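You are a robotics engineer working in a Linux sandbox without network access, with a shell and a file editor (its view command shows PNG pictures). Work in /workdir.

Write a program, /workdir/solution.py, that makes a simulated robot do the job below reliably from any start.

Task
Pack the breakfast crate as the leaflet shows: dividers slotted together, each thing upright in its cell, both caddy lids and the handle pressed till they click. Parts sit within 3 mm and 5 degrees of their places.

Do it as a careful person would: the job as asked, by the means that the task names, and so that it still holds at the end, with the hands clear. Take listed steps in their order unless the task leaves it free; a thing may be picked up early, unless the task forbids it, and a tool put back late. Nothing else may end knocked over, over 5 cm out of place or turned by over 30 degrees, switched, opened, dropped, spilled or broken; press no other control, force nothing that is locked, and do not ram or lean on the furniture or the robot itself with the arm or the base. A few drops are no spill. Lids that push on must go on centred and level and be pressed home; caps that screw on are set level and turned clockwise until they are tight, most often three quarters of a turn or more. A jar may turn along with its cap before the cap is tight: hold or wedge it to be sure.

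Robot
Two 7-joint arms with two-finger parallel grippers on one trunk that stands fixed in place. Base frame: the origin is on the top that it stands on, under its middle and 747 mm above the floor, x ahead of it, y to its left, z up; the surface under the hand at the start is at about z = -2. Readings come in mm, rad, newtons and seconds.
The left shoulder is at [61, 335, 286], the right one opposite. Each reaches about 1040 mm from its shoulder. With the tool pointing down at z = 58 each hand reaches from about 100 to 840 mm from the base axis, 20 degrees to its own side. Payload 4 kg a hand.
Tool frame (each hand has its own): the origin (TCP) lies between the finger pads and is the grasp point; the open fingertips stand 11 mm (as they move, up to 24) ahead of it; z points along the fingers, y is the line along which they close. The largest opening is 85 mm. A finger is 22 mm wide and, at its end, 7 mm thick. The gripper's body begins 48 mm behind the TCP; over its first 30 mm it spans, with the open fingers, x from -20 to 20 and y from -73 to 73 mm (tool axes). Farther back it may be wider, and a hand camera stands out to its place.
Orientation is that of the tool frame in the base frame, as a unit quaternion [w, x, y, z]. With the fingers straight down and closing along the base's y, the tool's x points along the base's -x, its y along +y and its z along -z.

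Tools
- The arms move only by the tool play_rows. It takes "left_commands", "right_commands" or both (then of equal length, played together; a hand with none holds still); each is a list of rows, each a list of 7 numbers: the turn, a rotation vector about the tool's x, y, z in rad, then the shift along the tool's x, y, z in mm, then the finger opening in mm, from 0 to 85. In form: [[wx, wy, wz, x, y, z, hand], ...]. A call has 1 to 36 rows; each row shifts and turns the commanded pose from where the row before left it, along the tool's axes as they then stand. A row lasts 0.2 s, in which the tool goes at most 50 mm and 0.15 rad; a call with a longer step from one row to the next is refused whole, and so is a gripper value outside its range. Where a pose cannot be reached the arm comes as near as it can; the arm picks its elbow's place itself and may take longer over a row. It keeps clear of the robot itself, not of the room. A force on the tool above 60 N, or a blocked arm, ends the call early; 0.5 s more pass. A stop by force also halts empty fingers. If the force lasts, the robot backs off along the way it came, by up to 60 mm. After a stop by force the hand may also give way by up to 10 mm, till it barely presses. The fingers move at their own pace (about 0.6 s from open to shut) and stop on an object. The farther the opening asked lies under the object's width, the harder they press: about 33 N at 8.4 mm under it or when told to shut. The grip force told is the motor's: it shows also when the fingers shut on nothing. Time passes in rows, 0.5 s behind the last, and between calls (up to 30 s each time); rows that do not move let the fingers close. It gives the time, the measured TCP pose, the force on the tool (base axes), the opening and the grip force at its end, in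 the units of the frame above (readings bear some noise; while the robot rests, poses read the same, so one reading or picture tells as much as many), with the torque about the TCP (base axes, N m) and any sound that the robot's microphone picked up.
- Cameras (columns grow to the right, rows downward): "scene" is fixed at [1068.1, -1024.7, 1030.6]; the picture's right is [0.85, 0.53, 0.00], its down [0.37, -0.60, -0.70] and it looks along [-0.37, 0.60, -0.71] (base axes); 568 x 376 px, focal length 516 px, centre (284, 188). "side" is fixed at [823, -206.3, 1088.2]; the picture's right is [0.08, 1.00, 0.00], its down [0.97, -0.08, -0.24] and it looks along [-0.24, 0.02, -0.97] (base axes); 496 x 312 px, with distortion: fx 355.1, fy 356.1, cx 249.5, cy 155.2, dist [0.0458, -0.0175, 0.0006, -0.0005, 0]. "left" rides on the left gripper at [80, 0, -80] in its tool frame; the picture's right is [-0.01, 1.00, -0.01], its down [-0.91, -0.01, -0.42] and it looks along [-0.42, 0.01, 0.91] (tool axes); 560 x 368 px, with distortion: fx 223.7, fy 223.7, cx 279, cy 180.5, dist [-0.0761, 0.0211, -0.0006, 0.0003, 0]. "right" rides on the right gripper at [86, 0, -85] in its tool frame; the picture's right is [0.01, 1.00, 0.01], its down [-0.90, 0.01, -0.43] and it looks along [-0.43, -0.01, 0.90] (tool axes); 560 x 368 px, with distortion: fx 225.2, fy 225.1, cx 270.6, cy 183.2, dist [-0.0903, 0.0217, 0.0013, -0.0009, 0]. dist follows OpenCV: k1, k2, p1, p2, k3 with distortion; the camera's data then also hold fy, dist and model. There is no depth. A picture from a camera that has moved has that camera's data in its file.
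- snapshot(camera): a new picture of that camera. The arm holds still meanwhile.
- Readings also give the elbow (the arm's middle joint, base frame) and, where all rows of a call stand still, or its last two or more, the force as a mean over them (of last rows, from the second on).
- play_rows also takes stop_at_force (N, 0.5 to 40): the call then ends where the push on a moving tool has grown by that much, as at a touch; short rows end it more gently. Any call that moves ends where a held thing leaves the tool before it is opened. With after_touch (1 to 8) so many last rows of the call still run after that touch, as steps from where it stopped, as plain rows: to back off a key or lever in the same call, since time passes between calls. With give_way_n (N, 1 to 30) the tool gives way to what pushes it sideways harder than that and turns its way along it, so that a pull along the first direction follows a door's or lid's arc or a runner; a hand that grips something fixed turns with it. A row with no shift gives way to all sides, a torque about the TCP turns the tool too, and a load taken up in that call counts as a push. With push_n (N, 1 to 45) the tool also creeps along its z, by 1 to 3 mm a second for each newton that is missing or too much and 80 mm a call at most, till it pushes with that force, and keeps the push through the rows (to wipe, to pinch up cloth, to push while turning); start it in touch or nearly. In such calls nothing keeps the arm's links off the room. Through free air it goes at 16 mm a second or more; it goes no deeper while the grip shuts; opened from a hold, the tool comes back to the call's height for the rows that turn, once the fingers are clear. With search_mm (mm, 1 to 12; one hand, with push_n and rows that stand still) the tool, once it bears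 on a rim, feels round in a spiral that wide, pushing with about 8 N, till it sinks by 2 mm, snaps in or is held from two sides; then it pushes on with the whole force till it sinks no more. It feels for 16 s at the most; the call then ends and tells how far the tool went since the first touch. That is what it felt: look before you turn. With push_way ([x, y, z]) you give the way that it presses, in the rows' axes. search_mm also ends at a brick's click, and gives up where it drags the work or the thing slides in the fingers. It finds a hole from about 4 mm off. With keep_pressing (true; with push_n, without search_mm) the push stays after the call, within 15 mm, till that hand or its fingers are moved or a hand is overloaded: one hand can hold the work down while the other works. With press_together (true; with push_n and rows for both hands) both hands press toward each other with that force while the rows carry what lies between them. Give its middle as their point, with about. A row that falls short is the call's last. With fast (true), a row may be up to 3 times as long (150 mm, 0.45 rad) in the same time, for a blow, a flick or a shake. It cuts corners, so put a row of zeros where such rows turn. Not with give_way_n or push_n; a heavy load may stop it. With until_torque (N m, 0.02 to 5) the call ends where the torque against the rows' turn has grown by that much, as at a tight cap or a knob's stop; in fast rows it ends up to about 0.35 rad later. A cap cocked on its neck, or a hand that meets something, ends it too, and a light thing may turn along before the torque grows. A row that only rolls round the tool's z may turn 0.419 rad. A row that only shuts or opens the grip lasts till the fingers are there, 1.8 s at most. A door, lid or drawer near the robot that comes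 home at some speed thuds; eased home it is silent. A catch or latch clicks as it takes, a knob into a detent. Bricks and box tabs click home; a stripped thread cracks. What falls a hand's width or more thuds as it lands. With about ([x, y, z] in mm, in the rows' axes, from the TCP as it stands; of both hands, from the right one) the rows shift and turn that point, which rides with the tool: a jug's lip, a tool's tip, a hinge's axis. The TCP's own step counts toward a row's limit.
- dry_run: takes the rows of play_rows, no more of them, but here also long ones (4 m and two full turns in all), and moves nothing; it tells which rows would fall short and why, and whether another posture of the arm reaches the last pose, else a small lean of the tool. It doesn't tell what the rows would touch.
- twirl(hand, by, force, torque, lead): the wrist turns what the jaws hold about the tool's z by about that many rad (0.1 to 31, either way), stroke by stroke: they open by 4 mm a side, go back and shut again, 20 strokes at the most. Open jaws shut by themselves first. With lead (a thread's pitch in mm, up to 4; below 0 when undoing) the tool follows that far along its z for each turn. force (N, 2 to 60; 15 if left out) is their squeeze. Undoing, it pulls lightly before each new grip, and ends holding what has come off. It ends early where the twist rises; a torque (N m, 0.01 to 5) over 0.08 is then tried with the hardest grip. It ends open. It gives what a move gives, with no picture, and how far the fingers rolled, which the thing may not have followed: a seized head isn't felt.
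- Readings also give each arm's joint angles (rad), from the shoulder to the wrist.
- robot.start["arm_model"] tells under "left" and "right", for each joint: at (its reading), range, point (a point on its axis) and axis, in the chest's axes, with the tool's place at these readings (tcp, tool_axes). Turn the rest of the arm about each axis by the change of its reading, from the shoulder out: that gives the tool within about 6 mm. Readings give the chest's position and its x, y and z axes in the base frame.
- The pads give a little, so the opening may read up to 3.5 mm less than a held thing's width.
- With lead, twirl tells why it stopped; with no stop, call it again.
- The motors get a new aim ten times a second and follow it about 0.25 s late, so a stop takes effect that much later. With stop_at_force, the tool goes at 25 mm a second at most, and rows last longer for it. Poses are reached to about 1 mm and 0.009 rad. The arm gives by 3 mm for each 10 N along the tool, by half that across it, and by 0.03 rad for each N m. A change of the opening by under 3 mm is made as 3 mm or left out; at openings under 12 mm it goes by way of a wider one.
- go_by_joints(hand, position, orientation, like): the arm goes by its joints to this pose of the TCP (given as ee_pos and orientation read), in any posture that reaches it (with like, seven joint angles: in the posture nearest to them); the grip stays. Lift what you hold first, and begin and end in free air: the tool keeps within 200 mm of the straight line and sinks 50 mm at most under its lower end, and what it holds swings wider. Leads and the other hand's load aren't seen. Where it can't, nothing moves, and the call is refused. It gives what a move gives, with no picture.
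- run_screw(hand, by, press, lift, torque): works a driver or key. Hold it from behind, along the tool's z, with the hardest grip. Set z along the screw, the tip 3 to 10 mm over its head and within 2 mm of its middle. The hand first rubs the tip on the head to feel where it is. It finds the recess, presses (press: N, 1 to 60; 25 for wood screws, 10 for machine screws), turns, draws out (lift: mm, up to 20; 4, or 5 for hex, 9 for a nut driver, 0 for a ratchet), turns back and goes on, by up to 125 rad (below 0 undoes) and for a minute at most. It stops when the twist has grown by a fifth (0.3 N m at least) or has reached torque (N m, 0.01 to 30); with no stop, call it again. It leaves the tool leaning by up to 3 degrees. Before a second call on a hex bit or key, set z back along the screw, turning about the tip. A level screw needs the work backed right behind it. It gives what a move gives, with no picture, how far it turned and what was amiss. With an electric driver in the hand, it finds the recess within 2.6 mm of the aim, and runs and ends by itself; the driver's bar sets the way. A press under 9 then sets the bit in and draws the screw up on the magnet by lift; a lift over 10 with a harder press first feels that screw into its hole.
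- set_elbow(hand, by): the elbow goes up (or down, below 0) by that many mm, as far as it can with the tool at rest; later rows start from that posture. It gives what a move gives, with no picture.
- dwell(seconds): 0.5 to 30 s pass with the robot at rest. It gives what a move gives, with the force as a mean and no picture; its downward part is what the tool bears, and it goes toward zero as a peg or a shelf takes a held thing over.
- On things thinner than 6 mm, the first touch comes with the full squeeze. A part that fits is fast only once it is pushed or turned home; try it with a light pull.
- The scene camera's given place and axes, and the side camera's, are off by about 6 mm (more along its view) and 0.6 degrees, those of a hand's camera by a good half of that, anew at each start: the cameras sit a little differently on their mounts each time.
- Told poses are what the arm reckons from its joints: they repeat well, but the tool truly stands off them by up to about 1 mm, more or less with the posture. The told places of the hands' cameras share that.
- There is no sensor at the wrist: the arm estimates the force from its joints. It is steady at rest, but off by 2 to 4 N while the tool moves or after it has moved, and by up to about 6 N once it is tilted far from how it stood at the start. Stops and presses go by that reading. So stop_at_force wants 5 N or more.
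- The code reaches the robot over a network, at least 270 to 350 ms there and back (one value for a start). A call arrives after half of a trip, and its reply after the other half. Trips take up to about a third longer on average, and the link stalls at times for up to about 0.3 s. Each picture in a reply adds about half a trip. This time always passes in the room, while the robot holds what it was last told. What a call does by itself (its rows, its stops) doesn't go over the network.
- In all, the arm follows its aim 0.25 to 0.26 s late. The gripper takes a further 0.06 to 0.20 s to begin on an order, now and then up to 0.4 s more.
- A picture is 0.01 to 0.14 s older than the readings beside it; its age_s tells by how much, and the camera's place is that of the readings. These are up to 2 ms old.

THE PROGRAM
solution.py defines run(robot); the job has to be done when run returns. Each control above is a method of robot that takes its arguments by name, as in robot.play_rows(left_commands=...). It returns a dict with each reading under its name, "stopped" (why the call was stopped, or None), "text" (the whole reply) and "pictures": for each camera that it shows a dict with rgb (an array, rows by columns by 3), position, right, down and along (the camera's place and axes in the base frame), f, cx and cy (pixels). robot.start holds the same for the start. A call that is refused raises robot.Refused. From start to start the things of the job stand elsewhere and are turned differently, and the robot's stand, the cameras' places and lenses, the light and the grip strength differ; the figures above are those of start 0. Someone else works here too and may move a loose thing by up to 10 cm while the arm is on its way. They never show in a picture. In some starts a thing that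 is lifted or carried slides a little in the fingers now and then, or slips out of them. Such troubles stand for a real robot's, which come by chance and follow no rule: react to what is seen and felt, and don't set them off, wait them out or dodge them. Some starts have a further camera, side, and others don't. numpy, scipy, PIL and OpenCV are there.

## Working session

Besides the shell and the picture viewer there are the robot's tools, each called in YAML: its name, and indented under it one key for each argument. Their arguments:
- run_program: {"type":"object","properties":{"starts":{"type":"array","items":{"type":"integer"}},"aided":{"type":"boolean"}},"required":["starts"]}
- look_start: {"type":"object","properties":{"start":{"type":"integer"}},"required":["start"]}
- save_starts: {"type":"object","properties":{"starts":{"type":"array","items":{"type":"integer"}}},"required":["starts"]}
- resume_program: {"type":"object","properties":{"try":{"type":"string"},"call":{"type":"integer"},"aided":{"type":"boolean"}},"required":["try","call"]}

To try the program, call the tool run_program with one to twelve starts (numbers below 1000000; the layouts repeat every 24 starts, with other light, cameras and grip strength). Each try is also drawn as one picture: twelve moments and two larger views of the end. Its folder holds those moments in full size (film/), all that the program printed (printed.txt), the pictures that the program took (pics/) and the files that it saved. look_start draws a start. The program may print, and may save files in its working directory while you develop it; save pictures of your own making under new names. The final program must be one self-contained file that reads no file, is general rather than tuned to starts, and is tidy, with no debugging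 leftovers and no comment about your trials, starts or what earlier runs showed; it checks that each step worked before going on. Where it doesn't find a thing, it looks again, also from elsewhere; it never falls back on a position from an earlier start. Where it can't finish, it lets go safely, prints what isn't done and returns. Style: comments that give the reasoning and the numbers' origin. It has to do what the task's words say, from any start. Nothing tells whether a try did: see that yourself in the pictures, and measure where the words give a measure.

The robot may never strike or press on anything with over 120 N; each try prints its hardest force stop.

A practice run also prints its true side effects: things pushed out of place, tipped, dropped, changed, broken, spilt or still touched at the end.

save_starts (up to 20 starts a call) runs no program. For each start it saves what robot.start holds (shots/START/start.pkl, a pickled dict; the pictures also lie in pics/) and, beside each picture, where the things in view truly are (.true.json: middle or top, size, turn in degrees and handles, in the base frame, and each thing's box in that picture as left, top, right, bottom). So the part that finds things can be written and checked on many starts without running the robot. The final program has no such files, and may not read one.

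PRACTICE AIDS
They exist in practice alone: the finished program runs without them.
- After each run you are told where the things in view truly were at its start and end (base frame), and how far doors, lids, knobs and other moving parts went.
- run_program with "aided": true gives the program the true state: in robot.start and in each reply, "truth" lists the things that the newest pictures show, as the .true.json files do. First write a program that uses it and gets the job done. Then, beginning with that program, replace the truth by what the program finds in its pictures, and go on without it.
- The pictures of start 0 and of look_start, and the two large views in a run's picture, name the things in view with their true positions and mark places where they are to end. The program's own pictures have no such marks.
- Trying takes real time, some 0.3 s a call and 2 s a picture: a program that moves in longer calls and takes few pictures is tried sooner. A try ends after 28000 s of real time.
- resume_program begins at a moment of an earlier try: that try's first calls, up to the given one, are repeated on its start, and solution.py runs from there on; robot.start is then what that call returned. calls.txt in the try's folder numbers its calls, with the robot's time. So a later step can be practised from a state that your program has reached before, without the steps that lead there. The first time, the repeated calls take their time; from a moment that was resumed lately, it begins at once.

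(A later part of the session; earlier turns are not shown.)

```bash
cd /workdir; cat src/j_job.py
```

```text
class Job(Lookout):
    """Handles the parts."""

    def __init__(self, robot):
        super().__init__(robot)
        self.clicked, self.done = set(), set()
        self.failed = []        # tool poses of grasps that didn't work

    # Picking up

    def grasp_choices(self, bodies, *without):
        """(merit, (arm, body, grasp)) for any of the bodies, the best first."""
        obstacles = {body: self.obstacles(body, *without).near(body.middle, 450) for body in bodies}
        options = []
        for body, arm in itertools.product(bodies, self.arms.values()):
            for grasp in grasps_of(body):
                pose = body.pose * grasp.pose
                crossing = max(0, -arm.side * self.board.pose.local(pose.p)[1]) / 150       # each arm has its own side
                cost = effort(arm.hand, pose) + crossing + 2 * sum(alike(pose, other) for other in self.failed)
                if cost < np.inf:
                    options.append((grasp.merit - cost, (arm, body, grasp)))

        def deduction(option):
            _, body, grasp = option
            return cramp(room_for(body.pose * grasp.pose, grasp.opening, grasp.width, obstacles[body]))

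        return best_first(options, deduction)

    def best_merit(self, bodies, *without):
        return next(self.grasp_choices(bodies, *without), [-99])[0]

    def fetch(self, name, insist):
        """Picks a part up; of dividers, the one that is easiest to get at. Returns the arm that has it."""
        bodies = [self.bodies[name]] if name in ROUND else [b for b in self.loose() if b.shape is SHAPES[name]]
        merit = self.best_merit(bodies)
        if merit < -5:
            if not insist and name in ROUND:
                raise Trouble("it is hard to get at, and waits")
            near = [b for b in self.loose() if b not in bodies and min(norm(b.middle - a.middle) for a in bodies) < 160]
            gains = {b: min(self.best_merit(bodies, b), self.best_merit([b])) - merit for b in near}
            print("  merit", round(merit, 1), {b.name: round(g, 1) for b, g in gains.items()})  #DBG
            if near and max(gains.values()) > 4:
                self.set_down(self.pick([max(near, key=gains.get)]))
        arm = self.pick(bodies)
        twin = self.bodies[name]
        twin.name, arm.load.name = arm.load.name, name
        self.bodies.update({twin.name: twin, name: arm.load})
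        return arm

    def pick(self, bodies):
        tried = []
        for merit, (arm, body, grasp) in self.grasp_choices(bodies):
            pose = body.pose * grasp.pose
            if any(hand == arm.hand and alike(pose, other) for hand, other in tried):
                continue
            # It looks from above the tallest part, in case one has been put here meanwhile.
            hover = backed(pose, np.clip(self.board.pose.p[2] + 142 - pose.p[2], 60, 120))
            if strain(arm.hand, hover) > 0.8:
                hover = backed(pose, 60)
            print("  pick", body.name, arm.hand, round(merit, 1), "room", round(room_for(pose, grasp.opening, grasp.width, self.obstacles(body)), 1), round(grasp.opening), grasp.pose.p.round(), pose.p.round(), pose.z.round(2))  #DBG
            arm.grip(85)
            if arm.reach(hover, [pose, pose.shifted(50 * UP)]):
                self.confirm(body, arm.look())
                self.close_on(arm, body, grasp)
                arm.take_up(body)
                arm.rise(50, 12)
                return arm
            tried.append((arm.hand, pose))
            if len(tried) == 6:
                break
        raise Trouble("no hand gets at it")

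    def confirm(self, body, view):
        """Makes sure that a part and its neighbours are still there, and takes its place as this arm sees it."""
        seen = fit(body.at(body.pose), [view], self.around(body), (4, 2, 1), "xy" if body.name in ROUND else "xyY")
        print("    look", (seen.pose.p - body.pose.p).round(1), np.round(support(seen, [view], self.around(body)), 2), round(rating(seen, [view], self.around(body)), 2))  #DBG
        moved = {*self.doubted([view], body.middle, 180), *[body] * int(norm(seen.middle - body.middle) > 4)}
        if moved := [other for other in moved if other.name not in self.vouched]:
            for other in moved:
                self.lose(other)
            raise Trouble(f"the {moved[0].name} isn't where it was")
        if norm(seen.middle - body.middle) <= 4:
            body.pose = seen.pose

    def close_on(self, arm, body, grasp):
        pose = body.pose * grasp.pose
        arm.grip(grasp.opening)
        arm.settle(backed(pose, 36))
        if arm.feel_to(pose) and pose.gap(arm.pose)[0] > 2:
            trouble = "the fingers met something on their way in"
        else:
            arm.settle(pose)
            arm.grip(0)
            print("    grip", arm.width, round(grasp.width, 1), pose.local(arm.pose.p).round(1), arm.force)  #DBG
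            if max(grasp.width - 4, 2) < arm.width < grasp.width + 3:
                return
            trouble = f"the fingers closed to {arm.width:.0f} mm instead of {grasp.width:.0f}"
        self.failed.append(pose)
        arm.let_go(grasp.opening)
        if body in self.loose():
            self.lose(body)
        raise Trouble(trouble)

    def hand_over(self, giver):
        """A part that was picked up by its side goes to the other hand, which takes it by its top."""
        taker, body, give = giver.other, giver.load, giver.hold.inverse()
        opening = giver.width + 16
        fingers = hand_solids(opening).placed(give)
        grasps = sorted(top_grasps(body), key=lambda g: cramp(room_for(g.pose, g.opening, g.width, fingers) - 4)
                        - g.merit - abs(g.pose.y @ give.y))[:2]
        options = []
        for x, y, z in itertools.product((-40, 50), (-270, -135, 0, 135, 270), (200, 270)):
            spot = self.board.point(x, y, z)
            # Beside the crate if it can be, so that what slips doesn't fall into it.
            cost = 2 * (abs(y) < 200) + z / 50 + norm(spot - giver.pose.p) / 300
            for R in meeting_axes(give, grasps[0].pose):
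                held = Pose(R, spot - R @ give.p)
                if (R @ (give.z - grasps[0].pose.z))[1] * giver.side < -0.5:
                    leans = sum(angle_between(R @ tool.z, -UP) ** 2 for tool in (give, grasps[0].pose))
                    options += [(-cost - 2 * leans, (held * give, held * grasp.pose, grasp)) for grasp in grasps]
        obstacles = self.obstacles(body)

        def deduction(option):
            total = effort(giver.hand, option[0]) + effort(taker.hand, option[1])
            poses = [*option[:2], *(backed(pose, 70) for pose in option[:2])]
            return total if total < np.inf and clearance(poses, 85, obstacles) > 25 else np.inf

        tried = []
        for merit, (offer, take, grasp) in best_first(options, deduction):
            if any(alike(offer, a) and alike(take, b) for a, b in tried):
                continue
            print("  meet", round(merit, 1), self.board.pose.local(offer.p).round(), offer.z.round(2), take.z.round(2), "room", round(room_for(grasp.pose, grasp.opening, grasp.width, fingers), 1))  #DBG
            taker.grip(85)
            if giver.reach(offer, [backed(offer, 70)]) and taker.travel(backed(take, 70), [take]):
                break
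            tried.append((offer, take))
            if len(tried) == 5:
                raise Trouble("the hands can't meet")
        else:
            raise Trouble("the hands can't meet")
        views = [giver.look(), taker.look()]
        self.measure_load(giver, views)
        self.close_on(taker, body, grasp)
        giver.load = None
        body.pose = taker.pose * grasp.pose.inverse()
        taker.take_up(body)
        giver.let_go(opening, 70)
        return taker

    def set_down(self, arm):
        """Puts what an arm holds on a free spot: upright if it is held by its top, else lying."""
        body, board = arm.load, self.board
        things, obstacles = self.around(body), self.obstacles(body)
        lean = turn_onto(body.pose.z, UP) if held_by_top(arm) else turn_onto(arm.pose.z, -UP)
        level_body = rot((heading(board.pose.x) - heading(lean @ arm.pose.x)) * UP) @ lean @ body.pose.R
        options = []
        for x, y, turn in itertools.product((-60, 30, 120), (*range(-360, 361, 40), -432, 432), (0, 90, 180, 270)):
            laid = Pose(rot(turn * DEG * UP) @ level_body)
            points = laid(body.shape.cloud * body.scale)
            laid = laid.shifted(board.point(x, y, 0) - (*points.mean(0)[:2], points[:, 2].min()))
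            below = ground(board, points + laid.p)
            if np.ptp(below) == 0:      # wholly on the board or wholly beside it
                pose = laid.shifted((below[0] - board.pose.p[2]) * UP) * arm.hold.inverse()
                room = things.distance(points + laid.p).min()
                if room > 12:
                    options.append((min(room, 80) / 10 - norm(pose.p - arm.pose.p) / 150 - effort(arm.hand, pose), pose))
        opening = max(arm.width + 14, 16)
        for _, pose in itertools.islice(best_first(options, lambda p: cramp(clearance([p], opening, obstacles))), 6):
            print("  set down", body.name, board.pose.local(pose.p).round())  #DBG
            if arm.reach(pose.shifted(40 * UP), [pose]):
                arm.touch_down(pose)
                print("    down", (arm.pose.p - pose.p).round(1), arm.force)  #DBG
                arm.let_go(opening)
                return
        raise Trouble("there is no free spot for it")

    # Putting in

    def attend(self, name, choices, opening, height):
        """Brings an arm over a part's place, at the best of some (arm, pose), and the other to watch from aside."""
        obstacles = self.obstacles(*self.group(name))

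        def deduction(choice):
            arm, pose = choice
            # The other hand watches from the front corner on its side, and sees most along the pads' normal.
            corner = self.crate.pose.R @ level(-arm.side * 50 * DEG)
            return (effort(arm.hand, pose) + cramp(room_for(pose, opening, opening, obstacles))
                    + 2 * abs(pose.x @ corner) + 0.3 * pose.gap(arm.pose)[1] + pose.gap(arm.pose)[0] / 30)

        tried = []
        for _, (arm, pose) in best_first(((0, choice) for choice in choices), deduction):
            if not any(alike(pose, other) for other in tried) and len(tried) < 4:
                hover = pose.shifted(height * UP)
                if arm.crowded([hover, pose]):
                    self.watch(arm.other, name, pose)
                if arm.reach(hover, [pose]):
                    self.watch(arm.other, name, pose)
                    return arm, pose
                tried.append(pose)
        raise Trouble("its place is out of reach")

    def watch(self, arm, name, worker):
        """Takes an arm's camera to where it sees a place in the crate, past the other hand that will work there."""
        target = self.crate.point(*PLACES[name][:2], 75)
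        path = [planned_solids(arm.other.hand, worker.shifted(rise * UP)) for rise in (60, 0, 120)]
        screens = Solids.join([self.around(*self.group(name)), path[0]])
        points = target + np.array([22 * level(a) + z * UP for a in range(6) for z in (-5, 15)])
        options = []
        for bearing, rise, distance in itertools.product(np.arange(0, 360, 15) * DEG, (33, 45), (270, 340)):
            eye = target + distance * (np.cos(rise * DEG) * level(bearing) + np.sin(rise * DEG) * UP)
            if level(bearing) @ self.crate.pose.y * arm.side > 0.3:
                merit = (3 * abs(level(bearing) @ worker.y) - 10 * screens.hides(points, eye).mean() - distance / 70
                         - rise / 15)
                for turn in range(-90, 91, 30):
                    pose = arm.viewpoint(eye, target, bearing + turn * DEG)
                    options.append((merit - abs(turn) / 90 - 0.5 * pose.gap(arm.pose)[1], pose))
        arm.take_post(options, Solids.join(path))

    def put(self, arm):
        body, name = arm.load, arm.load.name
        opening = max(arm.width + 10, 16)
        turns = [self.place_of(name) * Pose(rot(a * DEG * UP)) for a in range(0, 360, 10 if name in ROUND else 180)]
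        # Heights over the seat: where the part begins to go in, and where it is measured.
        entry = {LID: 12, HANDLE: 28, LONG: 33}.get(body.shape, 45)
        _, pose = self.attend(name, [(arm, turn * arm.hold.inverse()) for turn in turns], opening, entry + 20)
        for nudge in ((0, 0), (1, 0), (-1, 0), (0, 1), (0, -1)):
            views = self.look_at_crate(arm)
            self.measure_load(arm, views)
            place = self.place_of(name)
            if body.shape is LID and (off := self.measure_packed(name.removesuffix(" lid"), views)) is not None:
                place = place.shifted(off)
            if name in ROUND:
                place.R = turn_onto(body.pose.z, UP) @ body.pose.R
            elif place.x @ body.pose.x < 0:
                place.R = place.R @ rot(np.pi * UP)
            planned, pose = pose, place * Pose(p=(*nudge, 0)) * arm.hold.inverse()
            if planned.gap(pose)[1] > 4 * DEG and clearance([pose], opening, self.obstacles(body)) < 0:
                raise Trouble("it has turned in the fingers")
            arm.settle(pose.shifted((entry + 7) * UP))
            if name in ROUND and body.shape is not LID and not arm.feel_to(pose.shifted(4 * UP)):
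                arm.settle(pose.shifted(4 * UP))
            arm.touch_down(pose)
            print("    down", place.local(body.pose.p).round(1), arm.force, self.clicks)  #DBG
            if body.shape in (LID, HANDLE) or name not in ROUND and arm.pose.p[2] - pose.p[2] > 2.5:
                self.push(arm, name, 12)
                print("    pushed", place.local(body.pose.p).round(1), arm.force, self.clicks)  #DBG
            if arm.pose.p[2] - pose.p[2] < {LID: 12, HANDLE: 8}.get(body.shape, 3):
                self.packed.add(name)
                arm.let_go(opening)
                return
            arm.go([pose.shifted((entry + 20) * UP)], 10)
        raise Trouble("it doesn't go in")

    def push(self, arm, name, force):
        clicks = self.clicks
        arm.play([arm.pose] * 6, push_n=force)
        if self.clicks > clicks:
            self.clicked.add(name)

    def stand_over(self, name):
        """Brings the better placed arm, open, over a part in the crate. Returns it, and its grasp of the part."""
        body = self.bodies[name]
        grasps = top_grasps(body)
        grasps = [g for g in grasps if g.opening == grasps[0].opening] if name in ROUND else \
            [g for g in grasps if g.merit == 0]
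        choices = {(arm, self.place_of(name) * grasp.pose): grasp for arm in self.arms.values() for grasp in grasps}
        arm, pose = self.attend(name, choices, grasps[0].opening, 65)
        arm.grip(85)
        return arm, choices[arm, pose]

    def press(self, name):
        """Presses a lid or the handle with the shut fingertips, harder each time, until it clicks."""
        arm, grasp = self.stand_over(name)
        body = self.bodies[name]
        arm.grip(0)
        pose = Pose((self.place_of(name) * grasp.pose).R, body.top + tip_reach(0) * UP)
        arm.settle(pose.shifted(10 * UP))
        arm.touch_down(pose)
        print("    on top", round(arm.pose.p[2] - tip_reach(0) - body.height - self.place_of(name).p[2], 1), arm.force)  #DBG
        clicks = self.clicks
        for force in (15, 28, 40):
            top = arm.pose
            arm.play([top.shifted(-depth * UP) for depth in (*range(4, 37, 4), 28, 20)], stop_at_force=force, after_touch=2)
            print("    press", force, (arm.pose.p - top.p).round(1), arm.force, self.clicks)  #DBG
            arm.go([top.shifted(3 * UP)], 10)
            arm.touch_down(top)
            print("    on top", round(arm.pose.p[2] - tip_reach(0) - body.height - self.place_of(name).p[2], 1), arm.force)  #DBG
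            if self.clicks > clicks:
                self.clicked.add(name)
                break
        arm.rise(50)
        if name not in self.clicked:
            raise Trouble("it didn't click")

    def check(self, name):
        """Measures where a part sits. One that is more than 1.8 mm off is moved, so as to stay well within 3 mm."""
        for _ in range(3):
            arm, grasp = self.stand_over(name)
            body, off = self.bodies[name], self.measure_packed(name, self.look_at_crate(arm))
            if off is None:
                self.lose(body)
                raise Trouble("it isn't seen in its place")
            if norm(off) < (1.8 if name in ROUND else 3):
                return
            self.close_on(arm, body, grasp)
            pose = self.place_of(name) * grasp.pose
            arm.settle(pose.shifted(1.2 * UP))
            arm.touch_down(pose)
            body.pose = arm.pose * grasp.pose.inverse()
            arm.let_go(grasp.opening)
        raise Trouble("it doesn't stay in the middle of its place")

    # The order of work

    def holder(self):
        return next((arm for arm in self.arms.values() if arm.load), None)

    def advance(self, name, insist):
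        """Takes a part from where it is now to its place."""
        arm = self.holder()
        if arm and arm.load.name != name:
            self.set_down(arm)
        if not self.holder():
            self.search(name)
        if name not in self.packed:
            arm = self.holder() or self.fetch(name, insist)
            self.put(arm if held_by_top(arm) else self.hand_over(arm))
        if SHAPES[name] in (LID, HANDLE) and name not in self.clicked:
            self.press(name)
        self.check(name)

    def pack(self):
        for step in STEPS:
            waiting, tries = [name for name in step if name not in self.done], dict.fromkeys(step, 0)
            while waiting:
                name = waiting.pop(0)
                print(name, self.readings["clock"])  #DBG
                try:
                    self.advance(name, insist=tries[name] > 0 or not waiting)
                    self.done.add(name)
                except (Trouble, self.robot.Refused) as trouble:
                    print(f"{name}: {trouble}")
                    tries[name] += 1
                    if tries[name] < 6:     # what is in the hand goes on; else the others of the step come first
                        waiting.insert(0 if self.holder() and tries[name] != 3 else len(waiting), name)


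def held_by_top(arm):
    return arm.hold.z[2] < -0.8
```

```bash
cd /workdir; cat dev/mock.py dev/run1.py dev/restore.py dev/rec.py dev/ed.py; ls runs
```

```text
from L import *
import builtins
LOG=[]
def print(*a): LOG.append(' '.join(str(x) for x in a))
import L; L.print=print
class Mock:
    class Refused(Exception): pass
    def __init__(s,P):
        s.start=P.start; s.rd=dict(P.at(999).readings); s.n=0; s.rows=0
    def dry_run(s,**k):
        for r in k.values():
            if len(r)>36: LOG.append('   # too many dry rows'); raise s.Refused()
        return {'text':'every row is in reach'}
    def play_rows(s,**k):
        s.rd=rd=dict(s.rd); s.n+=1
        for h in HANDS:
            rd[h+'_joint angles']=[0]*7
            if h+'_commands' not in k: continue
            p=tool_pose(rd,h); R=k[h+'_commands']; assert len(R)<=36
            for r in R:
                assert norm(r[:3])<=.15 and norm(r[3:6])<=50,r
                p=p*Pose(rot(r[:3]),r[3:6])
            rd['clock']+=.2*len(R)+1
            rd[h+'_ee_pos']=p.p; rd[h+'_orientation']=np.roll(Rotation.from_matrix(p.R).as_quat(),1); rd[h+'_elbow']=posture(h,p)[0]
            rd[h+'_gripper_width']=r[6] or s.w.get(h,0)
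        rd['stopped']=None; return rd
    w={}
class J(Job):
    def snapshot(s,c): return None
    def confirm(s,b,v): pass
    def look_at_crate(s,arm): 
        e=arm.other.pose*arm.other.camera; LOG.append(f'    eye {s.crate.pose.local(e.p).round()} {abs(unit((e.p-arm.pose.p)*(1,1,0))@arm.pose.y):.2f}'); return []
    def measure_load(s,a,v): pass
    def measure_packed(s,n,v): s.bodies[n].pose=s.place_of(n); return np.zeros(3)
    def close_on(s,arm,b,g): s.robot.w[arm.hand]=g.width; Job.close_on(s,arm,b,g)
    def press(s,n): s.clicked.add(n); Job.press(s,n)
Arm.touch_down=lambda s,p: s.go([p],5)
def old_state(run):
    cf=f'/workdir/runs/{run}/state.pkl'
    if os.path.exists(cf): return
    crate,H,V,M=prep(run); R=records(run)
    class X: start=R[0][2]
    j=Job(X); j.mounts=M; j.crate=crate; j.board=crate.at(crate.pose); j.leaflet=find_leaflet(crate,H); set_white(j.leaflet,H[:8]); set_white(j.leaflet,H[8:])
    j.find(set(PLACES)-set(ROUND),H[:8],crate.point(20,300,0),260); j.find(ROUND,H[8:]+H[:1],crate.point(-20,-220,0),470)
    s=open('rec.py').read(); exec(s[s.index('def _state'):s.index('_sf=')],globals()); pickle.dump((999,_state(j)),open(cf,'wb'))
if __name__=='__main__':
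  for pat in sys.argv[2:]:
    for run in sorted(glob.glob('/workdir/runs/'+pat)):
        run=os.path.basename(run); old_state(run); P=Past(run); m=Mock(P); j=J(m); j.readings=m.rd; restore(j,P.S[max(P.S)]); LOG[:]=[]; t=time.time(); m.play_rows()
        j.readings=m.rd
        try: j.pack()
        finally:
            builtins.print('==',run,'calls',m.n,'clock',round(m.rd['clock']),'cpu',round(time.time()-t),'undone',[n for n in PLACES if n not in j.done])
            import re
            for l in LOG:
                if sys.argv[1]=='all' or re.search(r': |no way|meet|#|merit',l) or (' pick ' in l and float(re.search(r'(left|right) (\S+)',l)[2])<-4): builtins.print(l[:200])
def run(robot):
    robot=Rec(robot)
    try:
        job=_begin(robot)
        print({n:(job.crate.pose.local(b.pose.p)[:2].round().tolist(),round(b.tilt/DEG)) for n,b in job.bodies.items() if b.tilt>.2})
        job.pack()
        for a in job.arms.values(): a.park()
        _print('undone',[n for n in PLACES if n not in job.done])
        print('CRATE',job.crate.pose.p,heading(job.crate.pose.x)/DEG,job.crate.scale)
    except Exception: print(_tb.format_exc()); _print('error')
    print('real',_tm.time()-robot.t0,robot.inside)
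def states(run):
    import pickle,glob
    f=open(glob.glob(f'/workdir/runs/{run}/state.pkl')[-1],'rb'); out={}
    while True:
        try: n,s=pickle.load(f); out[n]=s
        except Exception: return out
def restore(job,s):
    B=lambda t: t and Body(t[0],globals()[t[1]],Pose(t[2],t[3]),t[4])
    job.crate,job.leaflet=B(s['crate']),B(s['leaflet']); job.bodies={n:B(t) for n,t in s['bodies'].items()}; job.done=set(s['done'])
    job.board=B(s.get('board') or s['crate']); job.lost={n:B(t) for n,t in s.get('lost',{}).items()}; job.tours=1
    for k,v in s.get('sets',{}).items(): setattr(job,k,set(v))
    for h,(R,p,w) in s['mounts'].items():
        if h in job.mounts: job.mounts[h].error=Pose(R,p); job.mounts[h].white=w
    for h,(o,l) in s['arms'].items():
        job.arms[h].opening=o; job.arms[h].load=None
        if l: job.arms[h].take_up(job.bodies[l])


import pickle as _pk, time as _tm, traceback as _tb, re as _re
np.set_printoptions(suppress=True, linewidth=170, legacy='1.25')
class Rec:
    """dev wrapper: records every call"""
    def __init__(s,r):
        s.old=[]
        if RESUME:
            f=open(f'/workdir/runs/{RESUME[0]}/rec.pkl','rb'); s.old=[_pk.load(f) for _ in range(RESUME[1]+1)]
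        s._r=r; s.start=s.old[0][2] if RESUME else r.start; s.Refused=r.Refused; s._f=open('rec.pkl','wb'); s.n=0; s.t0=_tm.time(); s.inside=0
        _pk.dump(('start',{},s.start),s._f); Rec.last=s
    def __getattr__(s,name):
        def f(**kw):
            t=_tm.time()
            try:
                if s.n+1<len(s.old): assert s.old[s.n+1][0]==name; out=s.old[s.n+1][2]
                else: out=getattr(s._r,name)(**kw)
            except s.Refused as e:
                s.n+=1; _pk.dump((name,kw,{'text':str(e)}),s._f); print('      # REFUSED',name,str(e)[:200]); raise
            finally: s.inside+=_tm.time()-t
            s.n+=1
            _pk.dump((name,kw,out),s._f); s._f.flush()
            if name not in ('snapshot','dry_run'):
                odd=[l for l in out['text'].split('\n') if l.strip() and not _re.match(r'(clock|left_|right_|chest|left joints|right joints)',l)]
                t=' / '.join(odd).replace('the force on the tool changed by as much as was asked','touch').replace("; the commanded pose now lies on the row's line, as far along as the tool got",'')
                if t: print('      #',t[:300])
            return out
        return f
_log=open('log.txt','w'); _print=print
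def print(*a,**k): _print(getattr(getattr(Rec,'last',None),'n',''),*a,**k,file=_log,flush=True)
def _state(job):
    SHN={id(globals()[k]):k for k in 'BOTTLE TUBE CADDY JAR SHAKER LID CRATE HANDLE LEAFLET LONG SHORT'.split()}
    B=lambda b: b and (b.name,SHN[id(b.shape)],b.pose.R,b.pose.p,b.scale)
    return dict(board=B(job.board),lost={n:B(b) for n,b in job.lost.items()},sets={k:set(getattr(job,k,())) for k in ('packed','clicked','vouched')},crate=B(job.crate),leaflet=B(job.leaflet),bodies={n:B(b) for n,b in job.bodies.items()},done=set(getattr(job,'done',())),
        mounts={h:(m.error.R,m.error.p,m.white) for h,m in job.mounts.items()},arms={h:(a.opening,a.load and a.load.name) for h,a in job.arms.items()})
_sf=open('state.pkl','wb')
def _wrap(name):
    old=getattr(Cell,name)
    def new(self,*a,**k):
        _pk.dump((Rec.last.n,_state(self)),_sf); _sf.flush()
        return old(self,*a,**k)
    setattr(Cell,name,new)
_wrap('call'); _wrap('snapshot')

def _begin(robot):
    job=Job(robot)
    if RESUME and RESUME[2]=='state':
        for r in robot.old[1:]:
            _pk.dump(r,robot._f); robot.n+=1
            if 'left_ee_pos' in r[2]: job.readings=r[2]
        S=states(RESUME[0]); restore(job,S[min([k for k in S if k>=RESUME[1]] or [max(S)])])
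    else: job.survey()
    return job
def sub(path, old, new):
    s=open(path).read(); assert s.count(old)==1,(path,s.count(old),old); open(path,'w').write(s.replace(old,new))
def between(path, a, b, new):
    s=open(path).read(); i=s.index(a); j=s.index(b,i+1) if b else len(s); open(path,'w').write(s[:i]+new+s[j:])
003_start0
004_start0
005_start0
005_start12
006_start10
006_start12
006_start13
006_start15
006_start19
006_start7
007_start2
008_start2
009_start2
010_start25
010_start27
010_start28
010_start29
010_start30
010_start32
010_start33
010_start35
011_start38
011_start40
011_start41
011_start42
011_start44
011_start45
011_start46
011_start47
```

```bash
cd /workdir; cat src/d_shapes.py
```

```text
# ----------------------------------------------------------------------------------------------
# The parts of the kit. Their measures were read off close pictures; the whole kit comes a few
# percent larger or smaller, and that one factor is measured on the crate.
# ----------------------------------------------------------------------------------------------

def dotted(pieces, pitch, width):
    """Points along straight pieces, each given as (start, end, further numbers): point, direction, numbers."""
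    rows = [np.zeros((0, 6 + width))]
    for a, b, first, last in pieces:
        a, b = vec(*a), vec(*b)
        count = max(round(norm(b - a) / pitch), 1)
        ends = np.r_[a, unit(b - a), first], np.r_[b, unit(b - a), last]
        rows.append(np.linspace(*ends, 2 * count + 1)[1::2])
    return np.split(np.concatenate(rows), (3, 6), 1)


class Shape:
    """Solids and what outlines them: `lines` that always show (start, end and maybe the lighter side),
    `corners` that count only against the background (start, end, the two faces' normals), and `cones`
    (start, end, their radii)."""

    def __init__(self, solids, lines=(), corners=(), cones=(), height=0.0, half=0.0, pitch=5):
        self.solids, self.height, self.half = Solids.join(solids), height, half
        self.lines = dotted([(a, b, *(side or [np.zeros(3)]) * 2) for a, b, *side in lines], pitch, 3)
        self.corners = dotted([(a, b, np.r_[m, n], np.r_[m, n]) for a, b, m, n in corners], pitch, 6)
        slopes = [(r1 - r0) / norm(vec(*b) - a) for a, b, r0, r1 in cones]
        self.cones = dotted([(a, b, (r0, k), (r1, k)) for (a, b, r0, r1), k in zip(cones, slopes)], pitch, 2)

    def cloud(self):
        return self.solids.surface(12)

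    def outline(self, eye):
        """Points, tangents and lighter sides of the edges, and of the cones where the sight grazes them."""
        centre, axis, numbers = self.cones
        radius, slope = numbers[:, :1], numbers[:, 1:]
        along = ((eye - centre) * axis).sum(1, keepdims=True)
        facing = eye - centre - along * axis
        cosine = (radius + slope * along) / (norm(facing)[:, None] + 1e-9)
        grazed = np.abs(cosine[:, 0]) < 0.95
        points, tangents, normals = self.corners
        contour = ((eye - points) * normals[:, :3]).sum(1) * ((eye - points) * normals[:, 3:]).sum(1) < 0
        parts = [self.lines, [v[contour] for v in (points, tangents, 0 * points)]]
        for side in (-1, 1):
            out = unit(cosine * facing + side * np.sqrt(np.maximum(1 - cosine ** 2, 0)) * cross(axis, facing))
            parts.append([v[grazed] for v in (centre + radius * out, unit(axis + slope * out), 0 * out)])
        return [np.concatenate(column) for column in zip(*parts)]


class Body:
    """A shape at a place. Its origin is the middle of its underside, its z is up when it stands."""

    def __init__(self, name, shape, pose, scale):
        self.name, self.shape, self.pose, self.scale = name, shape, pose, scale

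    def at(self, pose):
        return Body(self.name, self.shape, pose, self.scale)

    def point(self, *local):
        return self.pose(vec(*local) * self.scale)

    @property
    def height(self):
        return self.shape.height * self.scale

    @property
    def middle(self):
        return self.point(0, 0, self.shape.height / 2)

    @property
    def top(self):
        return self.point(0, 0, self.shape.height)

    @property
    def tilt(self):
        return angle_between(self.pose.z, UP)

    @property
    def solids(self):
        return self.shape.solids.placed(self.pose, self.scale)

    def outline(self, eye):
        eye = self.pose.local(eye) / self.scale
        points, tangents, lighter = self.shape.outline(eye)
        seen = ~self.shape.solids.hides(points, eye, -0.4)
        return self.pose(points[seen] * self.scale), tangents[seen] @ self.pose.R.T, lighter[seen] @ self.pose.R.T


def chain(corners):
    return list(zip(corners, corners[1:]))


def rectangle(x, y, z):
    return chain([(-x, -y, z), (x, -y, z), (x, y, z), (-x, y, z), (-x, -y, z)])


def ring(radius, z, count=24):
    return chain([radius / np.cos(np.pi / count) * level(a) + z * UP for a in np.linspace(0, 2 * np.pi, count + 1)])


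class Lathe(Shape):
    """A round thing, from its profile of (radius, height). `plain` are heights that show its own colour,
    `lettering` is the height of its printed name."""

    def __init__(self, profile, plain, lettering=0.0, rings=()):
        cones = [(z0 * UP, z1 * UP, r0, r1) for (r0, z0), (r1, z1) in chain(profile) if z1 - z0 > 3]
        solids = [Solids.rod(a, b, min(r0, r1)) for a, b, r0, r1 in cones]
        solids += [Solids.rod(a, a + t * (b - a), r0 + t * (r1 - r0))
                   for a, b, r0, r1 in cones if r0 - r1 > 3 for t in (0.2, 0.45, 0.7)]
        lines = [piece for circle in (profile[0], profile[-1], *rings) for piece in ring(*circle)]
        super().__init__(solids, lines, cones=cones, height=profile[-1][1])
        self.profile, self.plain, self.lettering = np.array(profile), plain, lettering
        self.radius = self.profile[:, 0].max()

    def radius_at(self, z):
        return np.interp(z, self.profile[:, 1], self.profile[:, 0])


BOTTLE = Lathe([(20.7, 1), (21.3, 3), (21.5, 74.5), (12, 101.5), (14.6, 102), (14.4, 114)], (12, 30, 82), 58)
TUBE = Lathe([(21.2, 0.5), (21.6, 92)], (15, 45, 80), 67)
CADDY = Lathe([(20.8, 0), (20.8, 33), (21.4, 35), (21.4, 65), (19.5, 67), (19, 77)], (10, 25, 40), 57)
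JAR = Lathe([(20.8, 1.5), (21.4, 4), (21.4, 49), (20.5, 52), (20.3, 65)], (9, 46, 58), 32, [(21.6, 17), (21.6, 41)])
SHAKER = Lathe([(19.8, 0.4), (20.4, 30), (20.4, 54), (19.7, 67), (15.5, 72)], (10, 22, 60), 44, [(19.7, 67)])
LID = Lathe([(21.5, 0), (21.5, 14.2)], (8,))

# The crate's frame: x points to its front, away from the leaflet, y to the side where the dividers wait.
FLOOR, RIM, DIVIDER_HEIGHT = 6.0, 38.0, 44.0
BOARD_X, BOARD_Y, BOARD_THICKNESS = (-114, 182), (-404, 404), 9.0
HANDLE_SPAN, HANDLE_BAR = 131.5, 123.2


def crate_shape(inner_x=88.6, inner_y=118.6, wall=7.8):
    outer_x, outer_y = inner_x + wall, inner_y + wall
    solids = [Solids.box((-outer_x, outer_x), (-outer_y, outer_y), (0, FLOOR))]
    lines = rectangle(outer_x, outer_y, 0)
    for s in (-1, 1):
        solids += [Solids.box((s * inner_x, s * outer_x), (-outer_y, outer_y), (0, RIM)),
                   Solids.box((-outer_x, outer_x), (s * inner_y, s * outer_y), (0, RIM))]
        lines += [((s * inner_x, y - 20, RIM), (s * inner_x, y + 20, RIM), s * EX) for y in (-90, -30, 30, 90)]
        lines += [((x - 20, s * inner_y, RIM), (x + 20, s * inner_y, RIM), s * EY) for x in (-60, 0, 60)]
        lines += [((s * outer_x, -outer_y, RIM), (s * outer_x, outer_y, RIM), -EX * (s > 0)),
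                  ((-outer_x, s * outer_y, RIM), (outer_x, s * outer_y, RIM), -s * EY)]
    return Shape(solids, lines, height=RIM)


def divider_shape(half, slots, slot_z):
    """A board on edge, along its x. Its slots open at the height `slot_z`."""
    top = DIVIDER_HEIGHT
    stops = [-half + 3] + [x + k for x in slots for k in (-5, 5)] + [half - 3]
    corners = []
    for s in (-1, 1):
        for z, out in ((0, -UP), (top, UP)):
            ends = stops if z == slot_z else (stops[0], stops[-1])
            corners += [((a, 2 * s, z), (b, 2 * s, z), s * EY, out) for a, b in zip(ends[::2], ends[1::2])]
        corners += [((k * half, 2 * s, 3), (k * half, 2 * s, top - 2), s * EY, k * EX) for k in (-1, 1)]
        corners += [((s * half, -1, top), (s * half, 1, top), s * EX, UP)] * 3
    return Shape([Solids.box((-half, half), (-2, 2), (0, top))], corners=corners, height=top, half=half)


def handle_shape():
    """A round bar along x on two flat legs."""
    top = HANDLE_BAR + 8
    solids, corners = [Solids.rod((-HANDLE_SPAN, 0, HANDLE_BAR), (HANDLE_SPAN, 0, HANDLE_BAR), 8)], []
    for x in (-HANDLE_SPAN, HANDLE_SPAN):
        solids.append(Solids.box((x - 1.5, x + 1.5), (-8, 8), (0, top)))
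        for k in (-1, 1):
            face = x + 1.5 * k
            corners += [((face, 8 * s, 6), (face, 8 * s, top), k * EX, s * EY) for s in (-1, 1)]
            corners += [((face, -7, z), (face, 7, z), k * EX, out) for z, out in ((0, -UP), (top, UP))]
    return Shape(solids, corners=corners, cones=[((-122, 0, HANDLE_BAR), (122, 0, HANDLE_BAR), 8, 8)],
                 height=top, half=HANDLE_SPAN)


def leaflet_shape(half=196, length=280):
    """A card that leans back at 60 degrees from its lower edge, with its prop behind it."""
    lean = Pose(rot(-30 * DEG * EY))
    corners = lean([(0, -half, 0), (0, half, 0), (0, half, length), (0, -half, length), (0, -half, 0)])
    inward = [unit(lean((0, 0, length / 2)) - (a + b) / 2) for a, b in chain(corners)]
    return Shape([Solids.box((-60, 0), (-half, half), (0, length)).placed(lean),
                  Solids.box((-200, -100), (-half, half), (0, 170))],
                 [(a, b, side) for (a, b), side in zip(chain(corners), inward)], pitch=10)


def pads_shape(opening=85.2):
    w, tip = opening / 2, tip_reach(opening)
    lines = []
    for side in (-1, 1):
        lines += [((-7, side * w, tip), (7, side * w, tip)),
                  ((11, side * (w + 2), tip - 37.5), (11, side * (w + 6), tip - 37.5))]
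        lines += [((x, side * y, tip - 4), (x, side * y, tip - 36)) for x, y in ((-11, w), (11, w + 1), (11, w + 6.6))]
    return Shape([], lines, pitch=1)


CRATE, HANDLE, LEAFLET, PADS = crate_shape(), handle_shape(), leaflet_shape(), pads_shape()
LONG, SHORT = divider_shape(118, (-60, 0, 60), DIVIDER_HEIGHT), divider_shape(88, (-30, 30), 0)
```

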